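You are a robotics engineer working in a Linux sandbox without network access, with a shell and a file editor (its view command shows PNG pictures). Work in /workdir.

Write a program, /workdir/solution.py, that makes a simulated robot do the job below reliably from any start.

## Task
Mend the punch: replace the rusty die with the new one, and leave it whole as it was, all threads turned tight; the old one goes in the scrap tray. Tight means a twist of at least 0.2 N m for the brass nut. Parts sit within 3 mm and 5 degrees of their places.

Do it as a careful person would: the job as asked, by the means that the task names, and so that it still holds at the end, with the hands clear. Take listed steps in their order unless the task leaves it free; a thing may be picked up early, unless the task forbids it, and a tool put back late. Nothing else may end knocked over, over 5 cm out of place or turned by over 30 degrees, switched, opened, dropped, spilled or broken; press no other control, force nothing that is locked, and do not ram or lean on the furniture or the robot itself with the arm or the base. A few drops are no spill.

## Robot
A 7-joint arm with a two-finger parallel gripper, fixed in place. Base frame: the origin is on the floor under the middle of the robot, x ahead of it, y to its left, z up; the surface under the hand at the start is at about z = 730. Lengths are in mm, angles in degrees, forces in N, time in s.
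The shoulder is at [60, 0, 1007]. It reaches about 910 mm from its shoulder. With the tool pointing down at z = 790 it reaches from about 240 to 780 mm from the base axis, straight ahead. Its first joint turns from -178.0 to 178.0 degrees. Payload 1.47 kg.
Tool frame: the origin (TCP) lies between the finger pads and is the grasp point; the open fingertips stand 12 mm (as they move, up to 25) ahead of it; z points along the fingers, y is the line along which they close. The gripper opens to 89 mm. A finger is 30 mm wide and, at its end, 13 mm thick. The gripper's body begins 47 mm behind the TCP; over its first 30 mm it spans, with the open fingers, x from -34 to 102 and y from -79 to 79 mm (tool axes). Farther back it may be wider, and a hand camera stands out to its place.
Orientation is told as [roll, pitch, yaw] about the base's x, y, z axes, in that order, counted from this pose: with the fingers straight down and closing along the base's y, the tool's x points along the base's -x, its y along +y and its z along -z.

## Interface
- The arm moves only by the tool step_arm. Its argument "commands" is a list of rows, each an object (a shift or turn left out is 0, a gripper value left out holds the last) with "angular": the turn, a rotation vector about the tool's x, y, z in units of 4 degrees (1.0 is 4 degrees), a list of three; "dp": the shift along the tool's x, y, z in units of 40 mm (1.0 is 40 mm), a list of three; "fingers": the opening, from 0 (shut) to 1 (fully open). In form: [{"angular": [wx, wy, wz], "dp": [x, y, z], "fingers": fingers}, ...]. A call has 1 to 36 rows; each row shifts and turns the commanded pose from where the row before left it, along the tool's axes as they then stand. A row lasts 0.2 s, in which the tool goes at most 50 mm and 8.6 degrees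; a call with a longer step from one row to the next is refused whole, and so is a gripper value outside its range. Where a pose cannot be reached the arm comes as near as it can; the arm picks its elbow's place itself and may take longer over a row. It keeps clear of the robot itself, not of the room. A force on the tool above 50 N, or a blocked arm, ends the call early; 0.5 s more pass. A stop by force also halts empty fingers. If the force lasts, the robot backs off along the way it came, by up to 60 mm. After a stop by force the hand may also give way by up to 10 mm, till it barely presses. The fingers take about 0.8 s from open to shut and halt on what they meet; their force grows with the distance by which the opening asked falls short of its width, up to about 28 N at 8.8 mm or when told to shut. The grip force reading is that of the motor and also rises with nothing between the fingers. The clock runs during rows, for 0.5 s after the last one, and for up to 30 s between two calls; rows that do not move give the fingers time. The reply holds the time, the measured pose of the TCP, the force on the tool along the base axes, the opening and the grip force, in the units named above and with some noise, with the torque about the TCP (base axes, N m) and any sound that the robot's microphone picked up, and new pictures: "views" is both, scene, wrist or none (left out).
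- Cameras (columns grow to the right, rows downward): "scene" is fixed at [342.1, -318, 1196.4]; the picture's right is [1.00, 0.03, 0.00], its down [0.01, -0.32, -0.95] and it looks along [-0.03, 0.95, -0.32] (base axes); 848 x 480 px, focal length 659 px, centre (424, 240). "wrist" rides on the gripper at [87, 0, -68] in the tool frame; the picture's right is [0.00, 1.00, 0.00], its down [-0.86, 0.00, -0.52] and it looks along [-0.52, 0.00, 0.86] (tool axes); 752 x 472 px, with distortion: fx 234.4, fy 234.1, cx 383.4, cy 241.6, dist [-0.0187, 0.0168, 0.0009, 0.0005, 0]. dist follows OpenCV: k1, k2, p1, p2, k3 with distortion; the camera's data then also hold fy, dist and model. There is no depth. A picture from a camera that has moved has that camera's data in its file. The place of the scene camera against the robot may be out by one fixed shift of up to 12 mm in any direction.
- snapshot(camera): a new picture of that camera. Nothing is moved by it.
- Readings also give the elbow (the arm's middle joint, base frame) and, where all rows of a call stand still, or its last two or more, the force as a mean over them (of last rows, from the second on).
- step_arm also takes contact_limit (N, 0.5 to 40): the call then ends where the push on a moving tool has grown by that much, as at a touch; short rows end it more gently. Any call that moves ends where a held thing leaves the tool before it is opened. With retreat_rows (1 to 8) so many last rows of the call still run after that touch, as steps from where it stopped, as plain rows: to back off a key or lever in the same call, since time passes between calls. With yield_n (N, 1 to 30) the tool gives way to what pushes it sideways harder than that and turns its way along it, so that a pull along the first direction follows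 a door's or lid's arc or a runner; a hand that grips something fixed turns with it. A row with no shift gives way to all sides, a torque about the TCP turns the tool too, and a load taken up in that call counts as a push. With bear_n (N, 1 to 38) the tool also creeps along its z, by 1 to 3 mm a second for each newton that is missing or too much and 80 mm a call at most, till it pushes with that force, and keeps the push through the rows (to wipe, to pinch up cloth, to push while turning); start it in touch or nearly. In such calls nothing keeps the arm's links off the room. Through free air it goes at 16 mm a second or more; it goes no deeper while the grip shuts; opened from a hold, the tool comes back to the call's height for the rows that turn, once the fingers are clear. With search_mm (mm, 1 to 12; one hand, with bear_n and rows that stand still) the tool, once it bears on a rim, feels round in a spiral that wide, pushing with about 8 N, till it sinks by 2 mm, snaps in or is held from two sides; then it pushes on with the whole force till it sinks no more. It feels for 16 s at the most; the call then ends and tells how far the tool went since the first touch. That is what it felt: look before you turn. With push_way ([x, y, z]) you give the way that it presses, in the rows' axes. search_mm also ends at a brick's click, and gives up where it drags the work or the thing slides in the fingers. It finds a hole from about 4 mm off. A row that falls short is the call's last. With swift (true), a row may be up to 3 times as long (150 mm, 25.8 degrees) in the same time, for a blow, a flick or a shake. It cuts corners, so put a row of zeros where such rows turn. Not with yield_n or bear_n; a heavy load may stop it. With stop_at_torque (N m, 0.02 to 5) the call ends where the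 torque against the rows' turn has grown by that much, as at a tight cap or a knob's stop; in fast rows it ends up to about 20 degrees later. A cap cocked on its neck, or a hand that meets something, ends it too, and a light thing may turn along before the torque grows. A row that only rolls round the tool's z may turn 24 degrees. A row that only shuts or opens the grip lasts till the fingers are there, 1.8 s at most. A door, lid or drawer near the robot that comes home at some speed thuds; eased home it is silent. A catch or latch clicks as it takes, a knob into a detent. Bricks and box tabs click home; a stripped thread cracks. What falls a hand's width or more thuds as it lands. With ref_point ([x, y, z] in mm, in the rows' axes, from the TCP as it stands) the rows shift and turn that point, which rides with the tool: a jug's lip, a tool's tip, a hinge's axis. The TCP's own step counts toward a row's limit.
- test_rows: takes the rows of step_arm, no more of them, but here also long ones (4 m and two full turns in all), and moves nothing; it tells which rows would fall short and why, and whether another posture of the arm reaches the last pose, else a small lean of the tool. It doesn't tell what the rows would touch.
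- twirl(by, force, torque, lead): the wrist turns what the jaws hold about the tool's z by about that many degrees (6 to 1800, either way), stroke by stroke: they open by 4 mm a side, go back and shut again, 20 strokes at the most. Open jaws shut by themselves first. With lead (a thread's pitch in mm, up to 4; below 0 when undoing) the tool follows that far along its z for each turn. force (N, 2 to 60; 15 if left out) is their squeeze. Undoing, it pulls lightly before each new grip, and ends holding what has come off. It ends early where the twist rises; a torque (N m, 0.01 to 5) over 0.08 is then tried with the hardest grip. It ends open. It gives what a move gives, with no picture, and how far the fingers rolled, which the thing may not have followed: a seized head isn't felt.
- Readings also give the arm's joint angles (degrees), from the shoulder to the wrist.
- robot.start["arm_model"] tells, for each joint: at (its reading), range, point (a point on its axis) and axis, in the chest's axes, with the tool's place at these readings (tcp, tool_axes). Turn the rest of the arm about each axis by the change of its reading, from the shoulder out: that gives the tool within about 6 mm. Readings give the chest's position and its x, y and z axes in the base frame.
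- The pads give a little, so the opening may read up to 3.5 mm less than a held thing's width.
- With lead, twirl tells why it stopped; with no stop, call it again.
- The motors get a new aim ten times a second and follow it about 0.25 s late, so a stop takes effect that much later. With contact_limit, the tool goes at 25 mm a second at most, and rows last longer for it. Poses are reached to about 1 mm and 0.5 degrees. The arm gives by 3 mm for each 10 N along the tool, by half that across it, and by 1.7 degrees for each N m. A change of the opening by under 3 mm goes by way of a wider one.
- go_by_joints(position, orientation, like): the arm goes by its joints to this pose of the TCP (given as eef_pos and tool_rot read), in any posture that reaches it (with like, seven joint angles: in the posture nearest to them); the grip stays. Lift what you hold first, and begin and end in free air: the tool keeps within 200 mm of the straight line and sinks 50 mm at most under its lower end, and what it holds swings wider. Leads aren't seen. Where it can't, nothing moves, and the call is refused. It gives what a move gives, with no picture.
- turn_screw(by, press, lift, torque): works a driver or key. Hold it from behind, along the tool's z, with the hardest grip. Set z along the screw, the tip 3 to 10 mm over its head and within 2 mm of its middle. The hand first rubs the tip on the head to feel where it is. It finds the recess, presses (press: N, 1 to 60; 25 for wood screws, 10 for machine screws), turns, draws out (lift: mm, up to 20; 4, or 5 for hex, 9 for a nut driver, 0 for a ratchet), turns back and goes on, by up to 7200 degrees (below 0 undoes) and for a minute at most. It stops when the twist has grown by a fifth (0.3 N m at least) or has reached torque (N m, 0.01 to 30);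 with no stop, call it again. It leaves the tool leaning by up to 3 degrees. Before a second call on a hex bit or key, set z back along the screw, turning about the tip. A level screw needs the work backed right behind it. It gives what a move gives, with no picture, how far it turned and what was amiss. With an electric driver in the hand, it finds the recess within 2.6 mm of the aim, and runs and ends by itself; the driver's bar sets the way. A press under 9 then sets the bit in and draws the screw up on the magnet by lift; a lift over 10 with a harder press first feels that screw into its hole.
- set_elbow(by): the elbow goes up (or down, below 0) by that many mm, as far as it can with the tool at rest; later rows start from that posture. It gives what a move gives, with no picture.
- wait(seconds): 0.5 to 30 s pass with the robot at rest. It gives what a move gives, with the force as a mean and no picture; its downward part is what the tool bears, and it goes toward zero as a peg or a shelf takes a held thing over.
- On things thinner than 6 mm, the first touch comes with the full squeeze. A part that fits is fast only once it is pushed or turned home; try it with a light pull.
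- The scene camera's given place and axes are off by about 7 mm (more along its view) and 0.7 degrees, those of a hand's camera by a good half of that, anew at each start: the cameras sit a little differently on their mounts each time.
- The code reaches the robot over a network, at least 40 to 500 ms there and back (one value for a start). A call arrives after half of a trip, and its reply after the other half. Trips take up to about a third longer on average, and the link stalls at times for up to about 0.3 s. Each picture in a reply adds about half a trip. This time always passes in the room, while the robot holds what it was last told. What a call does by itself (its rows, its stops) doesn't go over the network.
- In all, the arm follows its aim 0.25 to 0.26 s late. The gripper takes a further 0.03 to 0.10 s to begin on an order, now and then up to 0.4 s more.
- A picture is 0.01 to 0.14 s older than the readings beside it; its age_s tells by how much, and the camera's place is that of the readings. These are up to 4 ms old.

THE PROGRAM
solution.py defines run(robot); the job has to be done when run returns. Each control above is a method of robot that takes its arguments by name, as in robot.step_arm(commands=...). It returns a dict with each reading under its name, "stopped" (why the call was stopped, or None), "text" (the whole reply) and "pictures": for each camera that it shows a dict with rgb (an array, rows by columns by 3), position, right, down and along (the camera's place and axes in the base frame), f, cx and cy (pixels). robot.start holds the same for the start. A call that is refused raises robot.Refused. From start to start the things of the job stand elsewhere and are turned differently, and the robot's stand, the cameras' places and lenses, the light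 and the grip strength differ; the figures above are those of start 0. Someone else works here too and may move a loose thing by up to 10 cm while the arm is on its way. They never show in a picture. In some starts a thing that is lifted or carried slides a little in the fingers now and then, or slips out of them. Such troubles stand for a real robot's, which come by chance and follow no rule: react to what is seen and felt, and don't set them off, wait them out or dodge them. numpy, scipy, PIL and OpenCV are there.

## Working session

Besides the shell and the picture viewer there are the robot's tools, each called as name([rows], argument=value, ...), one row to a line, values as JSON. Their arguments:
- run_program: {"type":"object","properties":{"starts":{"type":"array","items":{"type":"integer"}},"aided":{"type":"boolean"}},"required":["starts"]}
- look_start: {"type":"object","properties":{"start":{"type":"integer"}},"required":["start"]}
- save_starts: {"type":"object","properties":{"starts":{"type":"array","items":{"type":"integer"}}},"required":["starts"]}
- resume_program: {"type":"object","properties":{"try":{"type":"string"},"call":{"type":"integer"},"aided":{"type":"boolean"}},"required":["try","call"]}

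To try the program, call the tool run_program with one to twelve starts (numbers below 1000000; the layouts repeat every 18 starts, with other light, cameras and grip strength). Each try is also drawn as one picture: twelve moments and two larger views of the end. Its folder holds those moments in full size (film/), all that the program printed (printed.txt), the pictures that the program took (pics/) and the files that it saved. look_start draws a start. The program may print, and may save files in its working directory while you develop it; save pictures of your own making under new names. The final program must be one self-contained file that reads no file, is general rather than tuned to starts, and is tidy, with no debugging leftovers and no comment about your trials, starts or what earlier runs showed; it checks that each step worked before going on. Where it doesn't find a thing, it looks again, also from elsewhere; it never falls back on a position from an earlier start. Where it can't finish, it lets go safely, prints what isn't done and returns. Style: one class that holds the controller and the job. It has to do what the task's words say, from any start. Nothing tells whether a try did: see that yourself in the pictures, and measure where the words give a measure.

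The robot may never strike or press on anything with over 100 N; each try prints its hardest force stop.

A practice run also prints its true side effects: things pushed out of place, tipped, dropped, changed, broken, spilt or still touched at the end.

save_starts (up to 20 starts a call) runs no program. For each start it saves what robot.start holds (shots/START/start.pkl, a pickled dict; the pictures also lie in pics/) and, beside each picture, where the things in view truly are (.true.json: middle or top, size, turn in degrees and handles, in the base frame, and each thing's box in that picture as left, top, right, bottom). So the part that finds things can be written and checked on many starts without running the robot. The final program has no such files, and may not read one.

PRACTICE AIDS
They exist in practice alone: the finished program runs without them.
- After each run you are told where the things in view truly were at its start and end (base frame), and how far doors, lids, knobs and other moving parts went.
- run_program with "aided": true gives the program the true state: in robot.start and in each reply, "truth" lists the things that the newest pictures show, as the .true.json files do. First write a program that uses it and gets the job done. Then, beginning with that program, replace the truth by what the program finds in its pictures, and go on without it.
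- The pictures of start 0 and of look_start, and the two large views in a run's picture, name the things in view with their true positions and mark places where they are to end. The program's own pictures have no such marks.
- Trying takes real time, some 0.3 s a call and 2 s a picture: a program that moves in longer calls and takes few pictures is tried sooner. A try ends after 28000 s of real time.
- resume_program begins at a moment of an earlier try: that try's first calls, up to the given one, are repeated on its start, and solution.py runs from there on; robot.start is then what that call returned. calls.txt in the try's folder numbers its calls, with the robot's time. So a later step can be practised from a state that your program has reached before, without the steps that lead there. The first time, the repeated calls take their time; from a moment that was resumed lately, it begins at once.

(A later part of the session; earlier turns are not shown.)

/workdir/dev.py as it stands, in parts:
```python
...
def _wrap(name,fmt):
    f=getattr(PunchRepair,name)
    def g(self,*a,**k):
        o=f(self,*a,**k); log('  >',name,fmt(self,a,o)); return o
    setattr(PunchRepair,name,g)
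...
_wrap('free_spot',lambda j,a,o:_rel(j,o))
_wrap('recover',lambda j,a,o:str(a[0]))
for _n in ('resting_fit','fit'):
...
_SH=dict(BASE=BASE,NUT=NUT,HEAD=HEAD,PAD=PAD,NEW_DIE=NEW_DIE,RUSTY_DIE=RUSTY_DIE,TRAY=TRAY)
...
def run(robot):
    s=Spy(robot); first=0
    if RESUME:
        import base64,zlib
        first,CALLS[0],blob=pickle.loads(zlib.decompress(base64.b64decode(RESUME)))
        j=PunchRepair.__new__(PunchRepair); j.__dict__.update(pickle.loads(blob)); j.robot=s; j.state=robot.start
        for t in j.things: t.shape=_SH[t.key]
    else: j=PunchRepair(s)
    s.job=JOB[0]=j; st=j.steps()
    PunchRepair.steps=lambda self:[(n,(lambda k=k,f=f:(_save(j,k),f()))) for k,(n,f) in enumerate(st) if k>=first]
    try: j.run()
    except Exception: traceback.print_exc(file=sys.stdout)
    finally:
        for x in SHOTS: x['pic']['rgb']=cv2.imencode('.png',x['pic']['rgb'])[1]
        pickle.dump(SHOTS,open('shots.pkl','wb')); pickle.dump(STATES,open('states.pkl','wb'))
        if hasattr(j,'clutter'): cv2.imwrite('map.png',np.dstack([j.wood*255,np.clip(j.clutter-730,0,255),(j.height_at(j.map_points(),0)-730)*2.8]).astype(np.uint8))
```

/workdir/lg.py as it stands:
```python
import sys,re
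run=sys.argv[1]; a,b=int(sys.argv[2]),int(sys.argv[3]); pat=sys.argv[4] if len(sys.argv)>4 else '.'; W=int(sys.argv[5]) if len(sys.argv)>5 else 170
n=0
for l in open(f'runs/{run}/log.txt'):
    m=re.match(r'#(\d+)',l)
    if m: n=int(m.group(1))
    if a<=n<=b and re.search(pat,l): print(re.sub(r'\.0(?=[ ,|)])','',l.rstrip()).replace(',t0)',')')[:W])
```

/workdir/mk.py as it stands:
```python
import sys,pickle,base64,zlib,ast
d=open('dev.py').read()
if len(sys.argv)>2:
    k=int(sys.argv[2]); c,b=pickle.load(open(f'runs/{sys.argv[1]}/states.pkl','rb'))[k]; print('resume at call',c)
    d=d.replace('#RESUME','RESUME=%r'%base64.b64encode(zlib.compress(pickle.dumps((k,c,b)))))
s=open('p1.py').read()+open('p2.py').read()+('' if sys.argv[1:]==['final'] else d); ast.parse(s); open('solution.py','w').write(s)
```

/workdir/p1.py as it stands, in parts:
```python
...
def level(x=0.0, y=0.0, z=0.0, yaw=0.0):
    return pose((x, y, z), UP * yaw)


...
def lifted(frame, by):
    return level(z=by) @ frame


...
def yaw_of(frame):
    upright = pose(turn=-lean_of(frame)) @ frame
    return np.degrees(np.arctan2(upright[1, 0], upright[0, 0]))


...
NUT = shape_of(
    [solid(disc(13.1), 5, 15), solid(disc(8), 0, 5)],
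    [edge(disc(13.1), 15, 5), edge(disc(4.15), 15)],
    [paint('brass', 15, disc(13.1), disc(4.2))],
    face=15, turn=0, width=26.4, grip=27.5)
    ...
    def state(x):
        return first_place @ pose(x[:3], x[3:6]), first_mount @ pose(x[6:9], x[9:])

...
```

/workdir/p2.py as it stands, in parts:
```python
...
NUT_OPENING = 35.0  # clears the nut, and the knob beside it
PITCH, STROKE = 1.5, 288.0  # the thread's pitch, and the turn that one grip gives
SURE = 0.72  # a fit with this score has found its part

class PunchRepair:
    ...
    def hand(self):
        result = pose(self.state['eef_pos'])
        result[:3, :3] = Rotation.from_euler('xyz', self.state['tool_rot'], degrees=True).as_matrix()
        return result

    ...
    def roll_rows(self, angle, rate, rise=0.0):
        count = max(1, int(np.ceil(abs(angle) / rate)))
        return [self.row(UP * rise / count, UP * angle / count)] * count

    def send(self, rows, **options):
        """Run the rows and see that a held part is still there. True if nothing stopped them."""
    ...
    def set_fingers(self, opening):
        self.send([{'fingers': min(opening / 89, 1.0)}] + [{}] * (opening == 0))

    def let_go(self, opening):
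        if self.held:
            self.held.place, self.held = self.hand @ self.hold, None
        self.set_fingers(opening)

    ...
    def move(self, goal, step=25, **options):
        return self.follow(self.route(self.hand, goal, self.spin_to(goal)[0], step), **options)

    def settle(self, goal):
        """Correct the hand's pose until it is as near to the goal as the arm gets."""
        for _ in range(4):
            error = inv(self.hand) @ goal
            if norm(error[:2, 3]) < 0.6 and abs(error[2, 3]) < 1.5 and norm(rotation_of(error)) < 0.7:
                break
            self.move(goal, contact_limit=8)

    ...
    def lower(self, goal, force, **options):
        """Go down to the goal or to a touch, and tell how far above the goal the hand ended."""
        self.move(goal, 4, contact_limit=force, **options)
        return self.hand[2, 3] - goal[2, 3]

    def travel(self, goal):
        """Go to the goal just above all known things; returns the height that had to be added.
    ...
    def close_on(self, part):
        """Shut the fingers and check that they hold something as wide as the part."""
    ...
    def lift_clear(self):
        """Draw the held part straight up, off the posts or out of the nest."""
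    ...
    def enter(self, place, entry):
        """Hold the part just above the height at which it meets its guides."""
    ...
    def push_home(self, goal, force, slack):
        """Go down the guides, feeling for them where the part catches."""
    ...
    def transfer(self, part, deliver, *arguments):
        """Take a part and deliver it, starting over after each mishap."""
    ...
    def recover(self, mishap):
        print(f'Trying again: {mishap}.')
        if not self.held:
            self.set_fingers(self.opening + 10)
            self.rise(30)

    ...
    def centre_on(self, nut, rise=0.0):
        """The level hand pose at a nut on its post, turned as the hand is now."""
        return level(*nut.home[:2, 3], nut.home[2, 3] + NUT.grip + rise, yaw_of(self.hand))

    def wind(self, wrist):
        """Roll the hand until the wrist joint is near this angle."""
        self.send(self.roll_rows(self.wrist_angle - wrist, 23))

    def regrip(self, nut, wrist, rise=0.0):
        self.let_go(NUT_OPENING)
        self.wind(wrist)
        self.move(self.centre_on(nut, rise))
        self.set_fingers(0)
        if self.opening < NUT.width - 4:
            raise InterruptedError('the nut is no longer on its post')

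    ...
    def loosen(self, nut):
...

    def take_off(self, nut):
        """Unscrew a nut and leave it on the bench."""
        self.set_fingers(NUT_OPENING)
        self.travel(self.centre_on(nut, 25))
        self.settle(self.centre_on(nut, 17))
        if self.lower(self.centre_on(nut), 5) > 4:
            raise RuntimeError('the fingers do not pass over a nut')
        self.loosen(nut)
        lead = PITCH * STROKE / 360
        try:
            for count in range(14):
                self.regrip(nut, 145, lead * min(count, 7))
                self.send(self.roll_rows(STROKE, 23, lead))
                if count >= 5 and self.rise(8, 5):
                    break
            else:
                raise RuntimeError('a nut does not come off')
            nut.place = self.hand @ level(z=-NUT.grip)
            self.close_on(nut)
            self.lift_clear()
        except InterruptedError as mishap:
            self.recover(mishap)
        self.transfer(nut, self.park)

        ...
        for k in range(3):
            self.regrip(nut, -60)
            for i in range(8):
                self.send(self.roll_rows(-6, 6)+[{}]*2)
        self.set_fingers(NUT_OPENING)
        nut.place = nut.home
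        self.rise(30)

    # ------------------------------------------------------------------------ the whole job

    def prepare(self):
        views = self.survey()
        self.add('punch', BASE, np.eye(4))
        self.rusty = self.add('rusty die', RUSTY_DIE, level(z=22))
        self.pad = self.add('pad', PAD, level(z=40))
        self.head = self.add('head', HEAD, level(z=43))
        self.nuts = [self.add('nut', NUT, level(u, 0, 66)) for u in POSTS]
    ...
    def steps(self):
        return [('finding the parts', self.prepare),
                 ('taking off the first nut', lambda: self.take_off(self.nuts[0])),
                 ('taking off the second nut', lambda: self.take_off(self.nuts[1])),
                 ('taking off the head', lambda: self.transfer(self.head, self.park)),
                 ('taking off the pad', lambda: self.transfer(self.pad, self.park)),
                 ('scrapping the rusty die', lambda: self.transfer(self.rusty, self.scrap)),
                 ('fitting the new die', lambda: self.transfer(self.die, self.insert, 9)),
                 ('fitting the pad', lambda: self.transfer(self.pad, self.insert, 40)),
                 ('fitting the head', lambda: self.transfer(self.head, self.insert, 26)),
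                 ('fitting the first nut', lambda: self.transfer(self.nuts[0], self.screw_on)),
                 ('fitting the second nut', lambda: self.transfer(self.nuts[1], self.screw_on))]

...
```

```bash
cd /workdir && cp p2.py p2_v023.py && python - <<'E'
s=open('p2.py').read()
a=s.index("    def take_off(self, nut):"); b=s.index("    # ------------------------------------------------------------------------ the whole job")
new='''    def feel_top(self, nut):
        """The hand's height when its fingertips rest on a nut, on both sides of the post."""
        self.let_go(NUT_OPENING)
        self.move(self.centre_on(nut, 28))
        self.set_fingers(12)
        self.lower(self.centre_on(nut, 6), 2)
        self.send([{}] * 6, bear_n=4)
        height = self.hand[2, 3]
        self.move(lifted(self.hand, 7))
        self.set_fingers(NUT_OPENING)
        return height

    def go_to_nut(self, nut):
        self.set_fingers(NUT_OPENING)
        self.travel(self.centre_on(nut, 28))

    def straddle(self, nut, rise=0.0):
        """Bring the open fingers down on both sides of a nut."""
        self.settle(self.centre_on(nut, rise + 17))
        if self.lower(self.centre_on(nut, rise), 5) > 4:
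            self.rise(8)
            self.settle(self.centre_on(nut, rise + 17))
            if self.lower(self.centre_on(nut, rise), 5) > 4:
                raise RuntimeError('the fingers do not pass over a nut')

    def unscrew(self, nut, rise=0.0):
        """Turn a loose nut, which stands that much above its seat, off its post and hold it."""
        for _ in range(14):
            self.regrip(nut, 145, min(rise, 8.5))
            self.send(self.roll_rows(STROKE, 23, LEAD))
            rise += LEAD
            if rise > 7 and self.rise(8, 5):
                nut.place = self.hand @ level(z=-NUT.grip)
                self.close_on(nut)
                return self.lift_clear()
        raise RuntimeError('a nut does not come off')

    def take_off(self, nut):
        """Note how high a nut stands, unscrew it and leave it on the bench."""
        self.go_to_nut(nut)
        nut.seated = self.feel_top(nut)
        self.straddle(nut)
        self.loosen(nut)
        try:
            self.unscrew(nut)
        except InterruptedError as mishap:
            self.recover(mishap)
        self.transfer(nut, self.park)

    def screw_on(self):
        """Start the held nut on its post and turn it down to just above its seat.

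        A nut that went further on its own would lever the head up at the other post.
        """
        nut = self.held
        self.travel(self.centre_on(nut, 25))
        self.wind(-145)
        place = level(*nut.home[:3, 3], yaw_of(self.hand @ self.hold))
        self.push_home(lifted(self.enter(place, 14), 9), 4, 2.5)
        for _ in range(5):
            rise = self.feel_top(nut) - nut.seated
            print('rise', rise)
            if rise < 0.45:
                nut.place = nut.home
                return
            self.straddle(nut, rise)
            depth = 0.92 * (rise - 0.2)
            strokes = int(np.ceil(depth / LEAD))
            for count in range(strokes):
                self.regrip(nut, -145, rise - depth * count / strokes)
                self.send(self.roll_rows(-360 * depth / PITCH / strokes, 23, -depth / strokes - 0.5))
        self.straddle(nut, rise)
        self.unscrew(nut, rise)
        raise InterruptedError('a nut does not run down its thread')

    def twist(self):
        """The torque with which the hand is doing a nut up, as a mean over several readings."""
        readings = [self.state['torque'][2]]
        while len(readings) < 6 and np.mean(readings) > TIGHT / 2:
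            self.send([{}])
            readings.append(self.state['torque'][2])
        return np.mean(readings)

    def tighten(self, nut):
        self.go_to_nut(nut)
        self.straddle(nut)
        for _ in range(3):
            self.regrip(nut, -120)
            for _ in range(16):
                self.send(self.roll_rows(-12, 4))
                t = self.twist()
                print(round(t,3), end=' ')
                if t > TIGHT:
                    break
            else:
                continue
            break
        print('top', self.feel_top(nut) - nut.seated)

    def tighten_nuts(self):
        for nut in self.nuts * 2:
            self.tighten(nut)

'''
s=s[:a]+new+s[b:]
s=s.replace("SURE = 0.72","LEAD = PITCH * STROKE / 360\nTIGHT = 0.28  # the torque, in N m, to which the nuts are done up\nSURE = 0.72")
s=s.replace("""self.transfer(self.nuts[1], self.screw_on))]""","""self.transfer(self.nuts[1], self.screw_on)),
                ('tightening the nuts', self.tighten_nuts)]""")
open('p2.py','w').write(s)
d=open('dev.py').read()
d=d.replace("        for t in j.things: t.shape=_SH[t.key]\n","        for t in j.things: t.shape=_SH[t.key]\n        for t in j.nuts: t.__dict__.setdefault('seated',730+81+24.8)\n")
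d=d.replace("_wrap('recover'","_wrap('feel_top',lambda j,a,o:round(o-730,2))\n_wrap('twist',lambda j,a,o:round(o,3))\n_wrap('recover'")
open('dev.py','w').write(d)
E
python mk.py
```

```text
(no output)
```

run_program(starts=[11,14], aided=true)

```text
start 11: the program ran to its end; ended at 1352 s after 997 calls; force stops 0; side effects: none; picture: runs/024_start11/film.png
truly, at the start (base frame, mm): die middle [401.0, 348.0, 739.0], turned 166.0 degrees; stripper pad middle [304.0, 502.0, 777.0], turned -45.0 degrees; punch head middle [304.0, 502.0, 795.0], turned -45.0 degrees; brass nut middle [269.0, 537.0, 803.0], turned -45.0 degrees; brass nut middle [339.0, 467.0, 803.0], turned -45.0 degrees; rusty die middle [304.0, 502.0, 761.0], turned -45.0 degrees; scrap tray top [205.0, 757.0, 734.0], turned -45.0 degrees
truly, at the end (base frame, mm): die middle [304.0, 502.0, 761.0], turned -45.0 degrees; stripper pad middle [304.0, 502.0, 777.0], turned -45.0 degrees; punch head middle [303.0, 502.0, 795.0], turned -45.0 degrees; brass nut middle [269.0, 537.0, 803.0], turned 123.0 degrees; brass nut middle [339.0, 467.0, 803.0], turned 166.0 degrees; rusty die middle [207.0, 762.0, 743.0], turned -134.0 degrees; scrap tray top [205.0, 757.0, 734.0], turned -45.0 degrees; scrap tray middle [205.0, 757.0, 745.0], turned -45.0 degrees; leaflet middle [554.0, 746.0, 863.0], turned -52.0 degrees
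rise 7.600000000000023
rise 1.7999999999999545
rise 0.6999999999999318
rise 0.10000000000002274
rise 7.800000000000068
rise 1.8999999999999773
rise 0.5
rise 0.3000000000000682
-0.05 -0.02 0.0 -0.04 0.03 0.03 0.07 0.11 0.14 0.133 0.1 0.07 0.13 0.03 0.14 0.09 0.01 0.14 0.09 0.107 0.1 0.01 0.125 -0.01 0.13 0.135 0.0 0.133 0.03 0.13 0.11 0.07 -0.01 0.14 0.08 0.132 0.128 0.03 0.132 0.07 0.14 0.135 -0.01 0.148 0.08 0.113 0.13 0.04 top -0.10000000000002274
0.11 0.1 0.07 0.09 0.1 0.14 0.14 0.06 0.14 0.14 0.03 0.133 0.07 0.13 0.1 -0.04 0.03 0.13 0.06 0.09 0.14 0.06 0.15 0.12 0.08 0.135 0.04 0.132 0.13 0.02 0.127 0.08 0.04 0.153 0.12 0.07 0.06 0.03 0.14 0.07 0.01 0.13 0.08 0.12 0.06 -0.06 0.123 0.04 top 0.20000000000004547
0.02 0.138 0.11 0.03 0.105 0.05 0.137 0.13 0.05 0.12 0.06 0.148 0.13 0.07 0.13 0.05 0.05 0.188 0.08 0.03 0.12 0.05 0.177 0.11 0.02 0.14 0.06 0.165 0.14 0.04 0.13 0.04 0.06 0.138 0.12 -0.01 0.09 -0.03 0.14 0.12 -0.06 0.14 0.02 0.183 0.14 0.02 0.143 0.09 top -0.10000000000002274
0.12 0.12 0.13 0.06 0.162 0.12 -0.01 0.12 -0.01 0.157 0.11 0.04 0.123 0.03 0.143 0.1 0.08 0.03 0.13 0.07 0.182 0.11 0.06 0.137 0.07 0.155 0.125 0.02 0.14 0.04 0.127 0.14 0.13 -0.01 0.135 0.08 0.12 0.12 -0.08 0.165 0.06 0.133 0.14 -0.01 0.142 0.05 0.138 0.09 top 0.20000000000004547
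The punch has its new die, and the rusty one is in the scrap tray.

start 14: the program ran to its end; ended at 1508 s after 1247 calls; force stops 0; side effects: none; picture: runs/024_start14/film.png
truly, at the start (base frame, mm): die middle [497.0, 460.0, 739.0], turned -28.0 degrees; stripper pad middle [304.0, 502.0, 777.0], turned -45.0 degrees; punch head middle [304.0, 502.0, 795.0], turned -45.0 degrees; brass nut middle [269.0, 537.0, 803.0], turned -45.0 degrees; brass nut middle [339.0, 467.0, 803.0], turned -45.0 degrees; rusty die middle [304.0, 502.0, 761.0], turned -45.0 degrees; scrap tray top [205.0, 757.0, 734.0], turned -45.0 degrees
truly, at the end (base frame, mm): die middle [304.0, 502.0, 761.0], turned -45.0 degrees; stripper pad middle [304.0, 502.0, 777.0], turned -45.0 degrees; punch head middle [304.0, 501.0, 795.0], turned -45.0 degrees; brass nut middle [269.0, 537.0, 803.0], turned -144.0 degrees; brass nut middle [339.0, 467.0, 803.0], turned 154.0 degrees; rusty die middle [205.0, 765.0, 743.0], turned -133.0 degrees; scrap tray top [205.0, 757.0, 734.0], turned -45.0 degrees; leaflet middle [544.0, 705.0, 863.0], turned -52.0 degrees; scrap tray middle [205.0, 757.0, 745.0], turned -45.0 degrees
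rise 7.5
rise 1.7999999999999545
rise 0.5
rise 0.2999999999999545
rise 7.5
rise 1.8999999999999773
rise 0.6000000000000227
rise 0.1999999999999318
0.01 0.03 0.0 0.04 0.01 0.0 0.01 0.03 0.0 0.03 0.04 0.07 0.13 0.08 0.12 0.137 0.132 0.123 0.148 0.14 0.09 0.178 0.136 0.117 0.155 -0.01 0.218 0.137 0.14 0.143 0.095 0.192 0.148 0.13 0.11 0.14 -0.06 0.15 0.135 0.09 0.148 0.14 0.2 0.134 0.04 0.183 0.132 0.17 top 0.0
0.06 0.11 0.07 0.132 0.128 0.14 0.143 0.172 0.205 0.115 0.09 0.197 0.12 0.12 0.14 0.12 0.13 0.238 0.09 0.1 0.13 0.13 0.272 0.123 0.03 0.122 0.14 0.167 0.125 0.07 0.19 0.14 0.09 0.132 0.127 0.08 0.188 0.12 0.135 0.152 0.08 0.203 -0.01 0.2 0.14 0.02 0.203 0.115 top 0.0
0.134 0.137 0.06 0.21 0.11 0.188 0.097 0.1 0.097 0.105 0.16 0.134 0.0 0.13 0.1 0.155 0.135 0.142 0.11 0.123 0.11 0.127 0.102 0.05 0.222 0.113 0.168 0.136 0.12 0.157 0.13 0.132 0.125 0.128 0.1 0.192 0.085 0.135 0.118 0.11 0.173 0.06 0.178 0.13 0.01 0.165 0.08 0.137 top 0.10000000000002274
0.132 0.05 0.193 0.125 0.145 0.135 0.13 0.163 0.13 0.103 0.14 0.05 0.153 0.108 0.127 0.13 0.14 0.12 0.203 0.14 0.14 0.122 0.12 0.198 0.13 0.103 0.148 0.09 0.16 0.12 0.12 0.187 0.138 -0.01 0.218 0.09 0.115 0.197 0.1 0.205 0.02 0.065 0.11 0.08 0.232 0.125 0.09 0.14 top 0.10000000000002274
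The punch has its new die, and the rusty one is in the scrap tray.
```

```bash
cd /workdir && grep -n "== step" runs/024_start14/log.txt runs/024_start11/log.txt | tail -16; n=$(grep "== step 11" runs/024_start11/log.txt | awk '{print $6}'); python lg.py 024_start11 $((n-14)) $((n+90)) '^#|feel' 200
```

```text
runs/024_start14/log.txt:353:== step 8 at call 283
runs/024_start14/log.txt:382:== step 9 at call 303
runs/024_start14/log.txt:494:== step 10 at call 404
runs/024_start14/log.txt:599:== step 11 at call 498
runs/024_start11/log.txt:1:== step 0 at call 0
runs/024_start11/log.txt:24:== step 1 at call 12
runs/024_start11/log.txt:137:== step 2 at call 119
runs/024_start11/log.txt:251:== step 3 at call 227
runs/024_start11/log.txt:275:== step 4 at call 243
runs/024_start11/log.txt:297:== step 5 at call 257
runs/024_start11/log.txt:327:== step 6 at call 275
runs/024_start11/log.txt:355:== step 7 at call 294
runs/024_start11/log.txt:381:== step 8 at call 311
runs/024_start11/log.txt:407:== step 9 at call 328
runs/024_start11/log.txt:513:== step 10 at call 423
runs/024_start11/log.txt:619:== step 11 at call 518
#504 800.9 screw_on.feel_top n1 (49.9,-0.3,111.6|-121,t0.1) F -0.2 -0.1 -1.5 Tz 0 w 11.6 q7 44
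#505 802.1 screw_on.feel_top.set_fingers n1 (49.9,-0.3,111.6|-121,t0.1) F -0.16 0.09 -0.08 Tz 0 w 34.8 q7 44
  > feel_top 106.4
#506 803.7 screw_on.straddle.lower n5 (50.1,-0.4,94.6|-121,t0.1) F 0.6 0.2 0.4 Tz -0.01 w 34.8 q7 44
#507 804.5 regrip.let_go.set_fingers n1 (50.1,-0.4,94.5|-121,t0.1) F -0.13 0.1 -0.07 Tz 0.01 w 34.8 q7 44
#508 806.9 screw_on.regrip.wind n9 (48.8,-0.2,94.2|68,t0.3) F 0.3 0.8 0.7 Tz -0.02 w 34.8 q7 -132
#509 807.8 screw_on.regrip n1 (51.8,0.6,94.3|67.6,t0.3) F 0.2 0.1 0.4 Tz -0.01 w 34.8 q7 -132
#510 809.2 screw_on.regrip.set_fingers n2 (49.8,-0.4,93.5|67.7,t0.3) F -1.34 1.4 -0.06 Tz -0.04 w 26.3 q7 -132
#511 810.4 screw_on n3 (49.5,0.5,93.1|1.2,t0.2) F -2.1 3.8 0.6 Tz 0 w 26.3 q7 -70
#512 812 feel_top.let_go.set_fingers n1 (49.6,0.5,93.2|1.1,t0.2) F -0.63 0.48 -0.21 Tz 0 w 34.3 q7 -70
#513 813 screw_on.feel_top n2 (51.1,-0.8,121.4|1.2,t0.1) F 0.6 -0.8 0.2 Tz 0 w 34.3 q7 -70
#514 814.2 screw_on.feel_top.set_fingers n1 (51.1,-0.8,121.5|1.2,t0.2) F 0.07 -0.14 -0.19 Tz 0 w 12.3 q7 -70
#515 815.9 screw_on.feel_top.lower n6 (50.8,0.3,106.3|1.2,t0.2) F 0.2 -0.7 0.5 Tz 0.01 w 12.3 q7 -70 STOP row 6: touch
#516 817.7 screw_on.feel_top n6 (50.8,0.6,106.2|1.2,t0.2) F -0.89 -1.49 3.98 Tz -0.03 w 13 q7 -70
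#517 818.5 screw_on.feel_top n1 (50.6,-0,110.9|1.2,t0.1) F -0.7 0.1 0.8 Tz -0.06 w 12.3 q7 -70
#518 819.7 screw_on.feel_top.set_fingers n1 (50.7,-0.1,110.9|1.2,t0.2) F -0.2 -0.17 -0.02 Tz 0.03 w 34.4 q7 -70
  > feel_top 106.2
#519 820.5 tighten.go_to_nut.set_fingers n1 (50.5,-0.1,110.9|1.2,t0.2) F -0.02 0.09 0.16 Tz -0.02 w 34.4 q7 -70
#520 823.2 tighten.go_to_nut.travel n10 (-49.8,0.1,121.9|1.2,t0.4) F -0.3 0.2 -0.4 Tz -0.03 w 34.4 q7 -60
#521 824.3 tighten.straddle.settle n1 (-49.8,-0.4,109.8|1.2,t0.2) F 0.7 -1 0 Tz -0.02 w 34.4 q7 -59
#522 825.9 tighten.straddle.lower n5 (-50.8,0.7,94.4|1.2,t0.2) F -0.8 -0.4 0.3 Tz -0.01 w 34.4 q7 -58
#523 826.7 regrip.let_go.set_fingers n1 (-50.8,0.5,94.5|1.2,t0.2) F 0.2 -0.25 0.15 Tz -0.02 w 34.4 q7 -58
#524 827.9 tighten.regrip.wind n3 (-49.5,0.6,94.3|63.2) F -0.5 0.7 -0.8 Tz -0.03 w 34.4 q7 -115
#525 828.7 tighten_nuts.tighten.regrip n1 (-51.2,0.1,93|63) F -0.1 0.2 0.1 Tz 0.05 w 34.4 q7 -115
#526 829.9 tighten.regrip.set_fingers n2 (-50.6,-0.3,93.3|62.9,t0.1) F 0.14 -1.25 0.49 Tz -0.03 w 26.3 q7 -115
#527 831.1 tighten_nuts.tighten n3 (-50.7,-0.3,93.1|51.1,t0.1) F -0.5 -1.4 -0.9 Tz -0.05 w 26.3 q7 -104
#528 833 tighten_nuts.tighten n3 (-50.9,-0.1,93|39.1,t0.1) F 0.1 0.7 -2.8 Tz -0.02 w 26.3 q7 -93
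#529 834.2 tighten_nuts.tighten n3 (-51,0,93|27.2,t0.1) F 0 1 -2.6 Tz 0 w 26.3 q7 -82
#530 836.2 tighten_nuts.tighten n3 (-50.9,0.2,92.7|14.9,t0.1) F -0.1 1 -3.4 Tz -0.04 w 26.3 q7 -70
#531 837.4 tighten_nuts.tighten n3 (-51,0.4,92.7|3,t0.3) F 0.7 2.1 -3.2 Tz 0.03 w 26.3 q7 -60
#532 838.6 tighten_nuts.tighten n3 (-50.9,0.6,92.7|-8.8,t0.3) F 1.3 4.4 -3.7 Tz 0.03 w 26.3 q7 -49
#533 839.8 tighten_nuts.tighten n3 (-50.7,0.7,92.8|-20.7,t0.4) F 2.3 5.2 -4.8 Tz 0.07 w 26.3 q7 -38
#534 841 tighten_nuts.tighten n3 (-50.7,1.2,93|-32.8,t0.1) F 2.8 2 -3.5 Tz 0.11 w 26.1 q7 -27
#535 842.1 tighten_nuts.tighten n3 (-50.3,0.9,93|-44.6,t0.4) F 3.9 3.7 -3.8 Tz 0.15 w 26.1 q7 -16
#536 842.9 tighten_nuts.tighten.twist n1 (-50.3,0.9,93|-44.8,t0.4) F 2.56 3.68 -4.04 Tz 0.13 w 26.1 q7 -16
#537 844.1 tighten_nuts.tighten n3 (-50.2,0.7,92.8|-56.5,t0.1) F 1.4 1.3 -3.5 Tz 0.24 w 26.5 q7 -5
#538 844.9 tighten_nuts.tighten.twist n1 (-50.2,0.7,92.8|-56.6,t0.1) F 2.34 1.16 -3.17 Tz 0.15 w 26.5 q7 -5
#539 845.7 tighten_nuts.tighten.twist n1 (-50.2,0.7,92.8|-56.7,t0.1) F 2.68 0.6 -3.2 Tz 0.11 w 26.5 q7 -5
#540 846.5 tighten_nuts.tighten.twist n1 (-50.2,0.7,92.8|-56.7,t0.1) F 2.18 1.13 -3.29 Tz 0.13 w 26.5 q7 -5
#541 847.3 tighten_nuts.tighten.twist n1 (-50.2,0.7,92.8|-56.7,t0.1) F 2.57 1.29 -2.73 Tz 0.09 w 26.5 q7 -5
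#542 848.1 tighten_nuts.tighten.twist n1 (-50.2,0.7,92.8|-56.7,t0.1) F 2.84 1.25 -3.23 Tz 0.08 w 26.5 q7 -5
#543 849.3 tighten_nuts.tighten n3 (-50,-0,92.3|-68.8,t0.3) F 3.2 -1 -2.3 Tz 0.1 w 26.7 q7 6
#544 850.5 tighten_nuts.tighten n3 (-50.2,0.2,92.2|-80.7,t0.2) F 2.1 -2.1 -2.6 Tz 0.07 w 26.1 q7 18
#545 851.7 tighten_nuts.tighten n3 (-50.2,-0.1,92.3|-92.5,t0.3) F 1.7 -1.9 -3.4 Tz 0.16 w 26.8 q7 28
#546 852.5 tighten_nuts.tighten.twist n1 (-50.2,-0.1,92.3|-92.6,t0.3) F 1.84 -1.8 -2.41 Tz 0.1 w 26.8 q7 28
#547 853.6 tighten_nuts.tighten n3 (-50,0.7,92.4|-105.1,t0.3) F 2.6 -1 -3.8 Tz 0.03 w 26.8 q7 40
#548 854.8 tighten_nuts.tighten n3 (-50.5,-0.3,92.7|-116.4,t0.4) F 0.9 -2.8 -1.7 Tz 0.23 w 26.5 q7 50
#549 855.6 tighten_nuts.tighten.twist n1 (-50.5,-0.3,92.7|-116.5,t0.4) F 0.27 -2.39 -1.74 Tz 0.15 w 26.5 q7 50
#550 856.4 tighten_nuts.tighten.twist n1 (-50.5,-0.3,92.7|-116.6,t0.4) F -0.21 -3.08 -1.86 Tz 0.12 w 26.5 q7 50
#551 857.2 tighten_nuts.tighten.twist n1 (-50.5,-0.3,92.7|-116.6,t0.4) F -0.27 -3.27 -1.85 Tz 0.09 w 26.5 q7 50
#552 858 tighten_nuts.tighten.twist n1 (-50.5,-0.3,92.7|-116.6,t0.4) F -0.65 -3.62 -1.76 Tz 0.11 w 26.5 q7 50
#553 859.2 tighten_nuts.tighten n3 (-50.7,-0.3,92.5|-128.8,t0.2) F 0.4 0.7 -3 Tz 0.09 w 26.8 q7 62
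#554 861 regrip.let_go.set_fingers n1 (-50.8,0.1,93.5|-128.8,t0.2) F -0.07 0.07 -1.21 Tz 0 w 34.8 q7 62
#555 863.2 tighten.regrip.wind n8 (-51.2,-0.4,94|53.1,t0.4) F 0.2 0.5 1 Tz -0.03 w 34.8 q7 -106
#556 864.1 tighten_nuts.tighten.regrip n1 (-49.9,0.3,92.4|52.9,t0.4) F 0.2 0.4 -0.2 Tz 0.01 w 34.8 q7 -106
#557 865.3 tighten.regrip.set_fingers n2 (-50,0.5,92.8|52.9,t0.4) F 0.05 1.29 -0.09 Tz 0.01 w 26.5 q7 -106
#558 866.5 tighten_nuts.tighten n3 (-51,0,92.4|41.5,t0.4) F 0.4 3.4 0.1 Tz 0.01 w 26.6 q7 -95
#559 867.7 tighten_nuts.tighten n3 (-50.3,0.3,92.4|29.6,t0.2) F 0.2 3.6 -0.2 Tz 0.2 w 27 q7 -84
#560 868.5 tighten_nuts.tighten.twist n1 (-50.3,0.3,92.4|29.5,t0.2) F -0.54 2.64 0.25 Tz 0.09 w 27 q7 -84
#561 869.3 tighten_nuts.tighten.twist n1 (-50.3,0.3,92.4|29.4,t0.1) F -0.62 3.17 0.4 Tz 0.17 w 27 q7 -84
#562 870.1 tighten_nuts.tighten.twist n1 (-50.2,0.2,92.4|29.4,t0.1) F -1.16 3.01 0.11 Tz 0.1 w 27 q7 -84
#563 871.3 tighten_nuts.tighten n3 (-49,0.7,92.3|17.1,t0.1) F 0.1 3.9 0.2 Tz 0.09 w 27 q7 -73
#564 872.5 tighten_nuts.tighten n3 (-49,0.6,92.3|5.4,t0.2) F 1.5 1.8 0.3 Tz 0.2 w 26 q7 -62
#565 873.3 tighten_nuts.tighten.twist n1 (-49,0.6,92.3|5.3,t0.2) F 1.45 1.63 0.12 Tz 0.13 w 26 q7 -62
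#566 874.1 tighten_nuts.tighten.twist n1 (-49,0.6,92.3|5.2,t0.1) F 2.61 0.9 0.66 Tz -0.01 w 26 q7 -62
#567 875.3 tighten_nuts.tighten n3 (-49.7,0.5,92.2|-6.8,t0.2) F 1.4 2 -0.4 Tz 0.1 w 26.8 q7 -51
#568 876.5 tighten_nuts.tighten n3 (-49.3,0.3,92.2|-18.8,t0.2) F 0 0.2 0.4 Tz 0.01 w 26.3 q7 -40
#569 877.6 tighten_nuts.tighten n3 (-49.6,0.3,92.2|-30.6,t0.2) F 1 0.6 -0.3 Tz 0.17 w 26.3 q7 -29
#570 878.4 tighten_nuts.tighten.twist n1 (-49.6,0.3,92.2|-30.6,t0.2) F -0.33 0.78 0.11 Tz 0.08 w 26.3 q7 -29
#571 880.4 tighten_nuts.tighten n3 (-49.3,-0.3,92.2|-42.9,t0.5) F 0.7 -1 -1.2 Tz -0.01 w 26.6 q7 -17
#572 881.6 tighten_nuts.tighten n3 (-49.5,0.2,92.7|-54.6,t0.5) F -0.3 -0.9 -0.4 Tz 0.13 w 26.1 q7 -7
#573 882.8 tighten_nuts.tighten n3 (-50.1,0.7,92.3|-66.8,t0.3) F 0.1 0.4 -3.3 Tz 0.17 w 26.8 q7 5
#574 883.6 tighten_nuts.tighten.twist n1 (-50.1,0.7,92.3|-66.8,t0.3) F -0.36 0.76 -3.19 Tz 0.1 w 26.8 q7 5
#575 884.8 tighten_nuts.tighten n3 (-50,0.2,92.4|-79,t0.6) F -2.8 0.7 -2 Tz 0 w 26.3 q7 15
#576 886 tighten_nuts.tighten n3 (-50.1,0.7,92.6|-90.6,t0.6) F -2.6 -0.5 -1 Tz 0.2 w 26.3 q7 26
#577 886.8 tighten_nuts.tighten.twist n1 (-50.1,0.7,92.6|-90.7,t0.6) F -2.76 -1.01 -1.31 Tz 0.11 w 26.3 q7 26
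#578 887.6 tighten_nuts.tighten.twist n1 (-50.1,0.7,92.6|-90.7,t0.6) F -2.6 -0.8 -0.83 Tz 0.09 w 26.3 q7 26
#579 888.8 tighten_nuts.tighten n3 (-50,0.7,92.3|-102.7,t0.4) F -0.1 0.9 -3.1 Tz 0.03 w 26.6 q7 37
#580 890 tighten_nuts.tighten n3 (-49.9,1.2,92.6|-114.7,t0.4) F -0.6 0.8 -3.4 Tz 0.13 w 25.9 q7 48
#581 891.1 tighten_nuts.tighten n3 (-49.9,1,92.5|-126.7,t0.6) F 1.6 0.8 -2.1 Tz 0.15 w 26.8 q7 59
#582 891.9 tighten_nuts.tighten.twist n1 (-49.9,1,92.5|-126.7,t0.6) F 0.63 0.69 -2.63 Tz 0.07 w 26.8 q7 59
#583 893.1 tighten_nuts.tighten n3 (-50.2,0.4,92.4|-138.8,t0.5) F -1.6 0.7 -2.4 Tz 0.07 w 26.8 q7 70
#584 894.9 regrip.let_go.set_fingers n1 (-49.3,0.8,93.1|-139,t0.5) F -0.39 0.22 -0.89 Tz 0.01 w 34.5 q7 71
#585 897.3 tighten.regrip.wind n9 (-49.3,0.7,92|51.7,t0.5) F 0.5 0.2 -0.9 Tz -0.02 w 34.5 q7 -105
#586 898.1 tighten_nuts.tighten.regrip n1 (-50.2,-0.8,94.7|51.7,t0.3) F -0.6 0.2 0.4 Tz 0.01 w 34.5 q7 -104
#587 899.3 tighten.regrip.set_fingers n2 (-50.5,-0.5,94.6|51.8,t0.3) F 0.26 1.31 0.14 Tz -0.01 w 27 q7 -104
#588 900.5 tighten_nuts.tighten n3 (-50.7,-0.3,94.6|39.4,t0.3) F -0.1 2.7 -0.3 Tz -0.01 w 26.5 q7 -93
#589 901.7 tighten_nuts.tighten n3 (-51.7,-0.5,94.5|28.2,t0.3) F 0 3.1 0.4 Tz 0.22 w 26.9 q7 -82
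#590 902.5 tighten_nuts.tighten.twist n1 (-51.7,-0.5,94.5|28,t0.3) F 0.12 3.1 -0.34 Tz 0.13 w 26.9 q7 -82
#591 903.2 tighten_nuts.tighten.twist n1 (-51.7,-0.5,94.5|28,t0.4) F 0.13 3.36 0.18 Tz 0.11 w 26.9 q7 -82
#592 904 tighten_nuts.tighten.twist n1 (-51.7,-0.5,94.5|27.9,t0.4) F -0.33 3.5 0.06 Tz 0.11 w 26.9 q7 -82
#593 904.8 tighten_nuts.tighten.twist n1 (-51.7,-0.5,94.5|27.9,t0.4) F -0.42 3.45 0.08 Tz 0.13 w 26.9 q7 -82
#594 906 tighten_nuts.tighten n3 (-50.7,0.5,94.5|15.8,t0.3) F -0.4 1.9 0.3 Tz 0.08 w 26.9 q7 -71
#595 907.2 tighten_nuts.tighten n3 (-50.7,0.6,94.7|3.9,t0.2) F 1 3 0.8 Tz 0.18 w 26 q7 -60
#596 908 tighten_nuts.tighten.twist n1 (-50.7,0.7,94.7|3.9,t0.2) F 1.33 2.41 0.06 Tz 0.15 w 26 q7 -60
#597 908.8 tighten_nuts.tighten.twist n1 (-50.7,0.7,94.7|3.8,t0.2) F 2.18 2.54 0.18 Tz 0.11 w 26 q7 -60
#598 909.6 tighten_nuts.tighten.twist n1 (-50.7,0.6,94.7|3.8,t0.3) F 2.29 2.29 -0.06 Tz 0.09 w 26 q7 -60
#599 910.8 tighten_nuts.tighten n3 (-50.8,0.7,94.6|-8.1,t0.5) F 2.6 4.1 -0.2 Tz 0.17 w 26.9 q7 -49
#600 911.6 tighten_nuts.tighten.twist n1 (-50.7,0.6,94.6|-8.2,t0.5) F 2.46 4.11 -0.04 Tz 0.12 w 26.9 q7 -49
#601 912.4 tighten_nuts.tighten.twist n1 (-50.7,0.6,94.6|-8.2,t0.5) F 2.86 4.16 0.51 Tz 0.14 w 26.9 q7 -49
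#602 913.2 tighten_nuts.tighten.twist n1 (-50.7,0.6,94.6|-8.3,t0.5) F 3.06 4.36 -0.09 Tz 0.08 w 26.9 q7 -49
#603 914.4 tighten_nuts.tighten n3 (-49.7,0.4,94.7|-20.2,t0.1) F 2.7 2.7 0.1 Tz 0.03 w 26.5 q7 -38
#604 915.6 tighten_nuts.tighten n3 (-49.9,0.3,94.6|-32.1,t0.6) F 3.6 2.8 -0.2 Tz 0.21 w 26.7 q7 -28
#605 916.4 tighten_nuts.tighten.twist n1 (-49.9,0.3,94.6|-32.2,t0.5) F 3.13 3.64 0 Tz 0.16 w 26.7 q7 -28
#606 917.2 tighten_nuts.tighten.twist n1 (-49.9,0.3,94.6|-32.2,t0.6) F 3.11 3.2 0.07 Tz 0.1 w 26.7 q7 -28
#607 918 tighten_nuts.tighten.twist n1 (-49.8,0.2,94.6|-32.2,t0.6) F 3.16 3.39 -0.02 Tz 0.12 w 26.7 q7 -28
#608 918.8 tighten_nuts.tighten.twist n1 (-49.8,0.2,94.6|-32.2,t0.5) F 3.25 3.31 -0.3 Tz 0.07 w 26.7 q7 -28
```

```bash
cd /workdir && grep -l twirl runs/*/solution.py | head -30; grep -h -i "twirl\|twist" runs/*/printed.txt | cut -c1-400 | sort | uniq -c | sort -rn | head -40
```

```text
runs/003_start0/solution.py
runs/004_start0/solution.py
runs/005_start0/solution.py
runs/010_start10/solution.py
runs/010_start3/solution.py
      1 twirl | 96.8 [339.3, 396.1, 824.2] [0.0, 0.1, -47.2] F [0.1, 0.4, -0.5] T [0.01, -0.02, 0.06] w 40.4 0.1 q [45.9, 14.7, 9.0, 124.2, -3.3, 41.3, -75.6]  
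      1 twirl | 85.3 [339.1, 395.9, 825.3] [0.2, -0.5, -16.8] F [-0.4, -0.8, 0.1] T [0.02, 0.0, -0.02] w 40.9 0.1 q [24.6, 16.6, 31.0, 124.3, -13.4, 41.8, -98.6]  
      1 twirl | 280.0 [339.6, 396.5, 829.0] [0.0, -0.1, 39.4] F [0.0, 0.4, -0.6] T [0.03, 0.0, 0.0] w 40.4 0.0 q [1.9, 24.2, 55.2, 122.7, -27.7, 46.4, -144.9] STOP it turns too hard, or the strokes slip, at about 0.37 N m
      1 twirl | 272.0 [339.8, 396.4, 836.9] [0.9, 1.5, 64.9] F [0.2, 0.4, -0.7] T [0.02, -0.03, -0.01] w 26.3 28.1 q [1.4, 24.5, 56.2, 120.8, -25.9, 49.7, -171.8] STOP it has come off its thread and is still held
      1 twirl | 253.6 [340.3, 396.5, 830.7] [-1.4, 1.6, -15.0] F [0.0, -0.6, -0.6] T [0.0, 0.0, -0.03] w 40.4 0.0 q [15.1, 19.6, 40.9, 121.4, -16.2, 46.6, -99.1]  
      1 twirl | 241.5 [339.5, 394.9, 827.6] [-0.2, 0.5, -77.6] F [-0.7, -0.3, 0.3] T [0.0, 0.03, -0.01] w 40.4 0.1 q [20.6, 17.0, 34.8, 124.1, -13.6, 42.5, -38.1]  
      1 twirl | 229.9 [339.9, 396.2, 829.8] [-1.6, -0.9, -105.0] F [-0.5, -0.5, 0.0] T [-0.01, 0.0, 0.0] w 40.4 0.1 q [28.4, 16.5, 26.8, 122.4, -8.8, 44.6, -14.3]  
      1 twirl | 198.2 [339.9, 396.4, 828.9] [-0.8, 1.1, -15.1] F [0.3, 0.7, -0.6] T [-0.02, -0.01, 0.01] w 40.4 0.0 q [16.3, 19.0, 39.6, 122.3, -15.9, 45.2, -98.9]  
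      1 twirl | 174.3 [338.9, 396.0, 828.0] [-1.4, -0.3, -105.3] F [0.0, -0.2, 0.3] T [0.01, -0.02, -0.04] w 39.8 0.0 q [29.9, 16.0, 25.3, 123.2, -8.1, 43.3, -14.5]  
      1 twirl | 172.6 [339.5, 396.0, 825.6] [0.0, 0.4, -77.1] F [0.5, -0.2, 0.0] T [0.0, 0.01, 0.0] w 40.4 0.1 q [22.6, 17.0, 32.8, 124.1, -13.2, 42.0, -38.7] STOP it turns too hard, or the strokes slip, at about 0.39 N m
      1 twirl | 142.1 [340.2, 396.1, 826.5] [-0.7, 1.1, -15.4] F [0.0, 0.1, -0.9] T [0.0, -0.01, 0.02] w 40.3 0.0 q [18.6, 18.7, 37.0, 122.5, -14.8, 44.5, -99.5]  
      1 twirl | 118.5 [339.9, 396.5, 825.1] [-0.9, -0.1, -105.6] F [-0.3, -0.3, 0.1] T [0.01, 0.03, 0.01] w 40.3 0.1 q [33.1, 15.9, 22.0, 123.5, -7.6, 42.4, -14.5]  
      1 None -120.0 3 twirl nut 0.0
      1 None -120.0 2 twirl nut 0.0
```

```bash
cd /workdir && ls; ls runs; grep -h -i twirl runs/*/calls.txt | cut -c1-260 | head -40
```

```text
base.py
cal.pkl
cal0.pkl
dev.py
job1.py
jobcls.py
lg.py
m1.py
m2.py
main.py
meas.py
mk.py
old_brace_test.py
p1.py
p2.py
p2_v023.py
par0.pkl
pics
pl.py
runs
shots
solution.py
start0
t1.py
t2.py
t3.py
t4.py
t5.py
t6.py
tv.py
v
vw.py
002_start0
003_start0
004_start0
005_start0
006_start0
007_start0
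008_start1
008_start10
008_start16
008_start2
008_start3
008_start4
008_start5
008_start9
009_start3
010_start10
010_start3
011_start1
011_start4
012_start1
012_start16
013_start3
013_start9
014_start9
015_start3
015_start9
016_start3
016_start9
017_start3
017_start9
018_start3
018_start9
019_start0
019_start3
020_start0
021_start1
021_start12
021_start13
021_start15
021_start16
021_start17
021_start2
021_start4
021_start6
021_start7
021_start8
021_start9
022_start1
022_start9
023_start3
023_start4
024_start11
024_start14
47 96.8 s twirl
49 172.6 s twirl
51 241.5 s twirl
53 280.0 s twirl
21 85.3 s twirl
21 86.6 s twirl
22 118.5 s twirl
24 142.1 s twirl
26 174.3 s twirl
28 198.2 s twirl
30 229.9 s twirl
32 253.6 s twirl
34 272.0 s twirl
21 86.6 s twirl
22 118.5 s twirl
24 142.1 s twirl
26 174.1 s twirl
28 198.1 s twirl
30 229.8 s twirl
32 253.4 s twirl
34 286.1 s twirl
57 62.3 s twirl
57 72.5 s twirl
```

```bash
cd /workdir && grep -n -B3 -A3 twirl runs/003_start0/solution.py | tail -50; grep -i -A2 "^twirl" runs/003_start0/printed.txt | cut -c1-900; grep -n -B8 -A8 twirl runs/010_start3/solution.py | tail -50; tail -30 runs/010_start3/printed.txt | cut -c1-300
```

```text
65-    a.go(n+z*860,R); a.go(n+z*823,R,step=10,contact_limit=5); a.go(a.p)
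66-    a.snap(tag='nut')
67-    for i in range(4):
68:        a.last=robot.twirl(by=-360,force=25,lead=-1.5); a.show('twirl'); print({k:v for k,v in a.last.items() if k not in ('text','pictures','truth')} if i==0 else '')
69-        a.snap(tag='tw'); print([t for t in a.shots[-1]['truth'] if 'nut' in t['name']])
70-        if a.last['finger_force']>5: break
71-    a.dump()
twirl | 96.8 [339.3, 396.1, 824.2] [0.0, 0.1, -47.2] F [0.1, 0.4, -0.5] T [0.01, -0.02, 0.06] w 40.4 0.1 q [45.9, 14.7, 9.0, 124.2, -3.3, 41.3, -75.6]  
       ['mean force: [0.07, 0.03, 0.18]', 'fingers rolled: -360.0', 'strokes: 4']
{'stopped': None, 'clock': 96.8, 'eef_pos': [339.3, 396.1, 824.2], 'tool_rot': [0.0, 0.1, -47.2], 'force': [0.1, 0.4, -0.5], 'mean force': [0.07, 0.03, 0.18], 'torque': [0.01, -0.02, 0.06], 'gripper_width': 40.4, 'finger_force': 0.1, 'joint angles': [45.9, 14.7, 9.0, 124.2, -3.3, 41.3, -75.6], 'elbow': [141.8, 92.5, 1278.7], 'chest position': [-0.0, -0.0, 1007.0], 'chest axes': [[1.0, 0.0, 0.0], [0.0, 1.0, 0.0], [0.0, 0.0, 1.0]], 'fingers rolled': -360.0, 'strokes': 4}
--
twirl | 172.6 [339.5, 396.0, 825.6] [0.0, 0.4, -77.1] F [0.5, -0.2, 0.0] T [0.0, 0.01, 0.0] w 40.4 0.1 q [22.6, 17.0, 32.8, 124.1, -13.2, 42.0, -38.7] STOP it turns too hard, or the strokes slip, at about 0.39 N m
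       ['mean force: [-0.02, -0.23, 0.07]', 'fingers rolled: -302.0', 'strokes: 10', 'stopped: it turns too hard, or the strokes slip, at about 0.39 N m']

--
twirl | 241.5 [339.5, 394.9, 827.6] [-0.2, 0.5, -77.6] F [-0.7, -0.3, 0.3] T [0.0, 0.03, -0.01] w 40.4 0.1 q [20.6, 17.0, 34.8, 124.1, -13.6, 42.5, -38.1]  
       ['mean force: [-0.07, -0.25, 0.05]', 'fingers rolled: -360.0', 'strokes: 9']

--
twirl | 280.0 [339.6, 396.5, 829.0] [0.0, -0.1, 39.4] F [0.0, 0.4, -0.6] T [0.03, 0.0, 0.0] w 40.4 0.0 q [1.9, 24.2, 55.2, 122.7, -27.7, 46.4, -144.9] STOP it turns too hard, or the strokes slip, at about 0.37 N m
       ['mean force: [0.07, -0.07, 0.18]', 'fingers rolled: -257.0', 'strokes: 5', 'stopped: it turns too hard, or the strokes slip, at about 0.37 N m']

62-    def sweep(tag,n=12,d=3,ref=0):
63-        out=[]
64-        for i in range(n):
65-            a.call([{'angular':[0,0,-d/4]}],**({'ref_point':[-ref,0,0]} if ref else {})); out.append('%.2f'%a.last['torque'][2])
66-        print(tag,' '.join(out),'F',a.last['force'],a.last['gripper_width'],np.round(a.p-P(50,0,0),1),'nut',nut())
67-    reset(); sweep('plain')
68-    reset(826); sweep('high')
69-    reset(); a.call([{'dp':[0,0,-5/40]}]); sweep('pull')
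70:    r=robot.twirl(by=-120,force=60,torque=2); a.last=r; print(r['stopped'],r['fingers rolled'],r['strokes'],'twirl nut',nut())
71-    for dx in (10,13):
72-        reset(dx=dx); sweep(f'dx{dx}',ref=dx)
73-    for dz in (5,10):
74-        reset(821); a.call([{'dp':[0,0,dz/40/3]}]*3); sweep(f'press{dz}')
75-        a.call([{'dp':[0,0,-dz/40]}])
plain -0.26 -0.26 -0.22 -0.19 -0.19 -0.15 -0.09 -0.07 -0.02 -0.18 -0.30 -0.27 F [3.4, 3.7, -0.1] 26.3 [  0.9  -0.  822.4] nut 0.0
high -0.27 -0.27 -0.20 -0.20 -0.13 -0.12 -0.07 -0.07 -0.02 -0.21 -0.34 -0.27 F [2.2, 2.8, -0.4] 26.4 [5.00e-01 5.00e-01 8.26e+02] nut 0.0
pull -0.24 -0.17 -0.26 -0.21 -0.16 -0.16 -0.07 -0.05 -0.13 -0.17 -0.34 -0.27 F [3.0, 1.5, -7.4] 26.5 [ 2.300e+00 -3.000e-01  8.227e+02] nut 0.0
None -120.0 3 twirl nut 0.0
dx10 -0.24 -0.25 -0.19 -0.12 -0.11 -0.10 -0.04 -0.03 -0.03 -0.16 -0.26 -0.25 F [4.2, 1.9, -0.6] 26.4 [ -8.5   4.5 822. ] nut 0.0
dx13 -0.24 -0.13 -0.21 -0.20 -0.01 0.00 -0.08 -0.12 -0.16 -0.17 -0.67 -0.99 F [-3.1, 5.0, -0.2] 25.4 [-16.6   8.5 822.3] nut 0.0
press5 -0.30 -0.36 -0.26 -0.32 -0.32 -0.25 -0.18 -0.20 -0.19 -0.22 -0.25 -0.45 F [-5.7, -2.4, 10.7] 26.5 [ -2.6   1.7 821. ] nut 4.0
press10 -0.19 -0.31 -0.42 -0.36 -0.37 -0.32 -0.27 -0.26 -0.26 -0.22 -0.37 -0.49 F [-10.7, -3.0, 18.1] 25.9 [ -5.1   2.9 820.9] nut 4.0
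```

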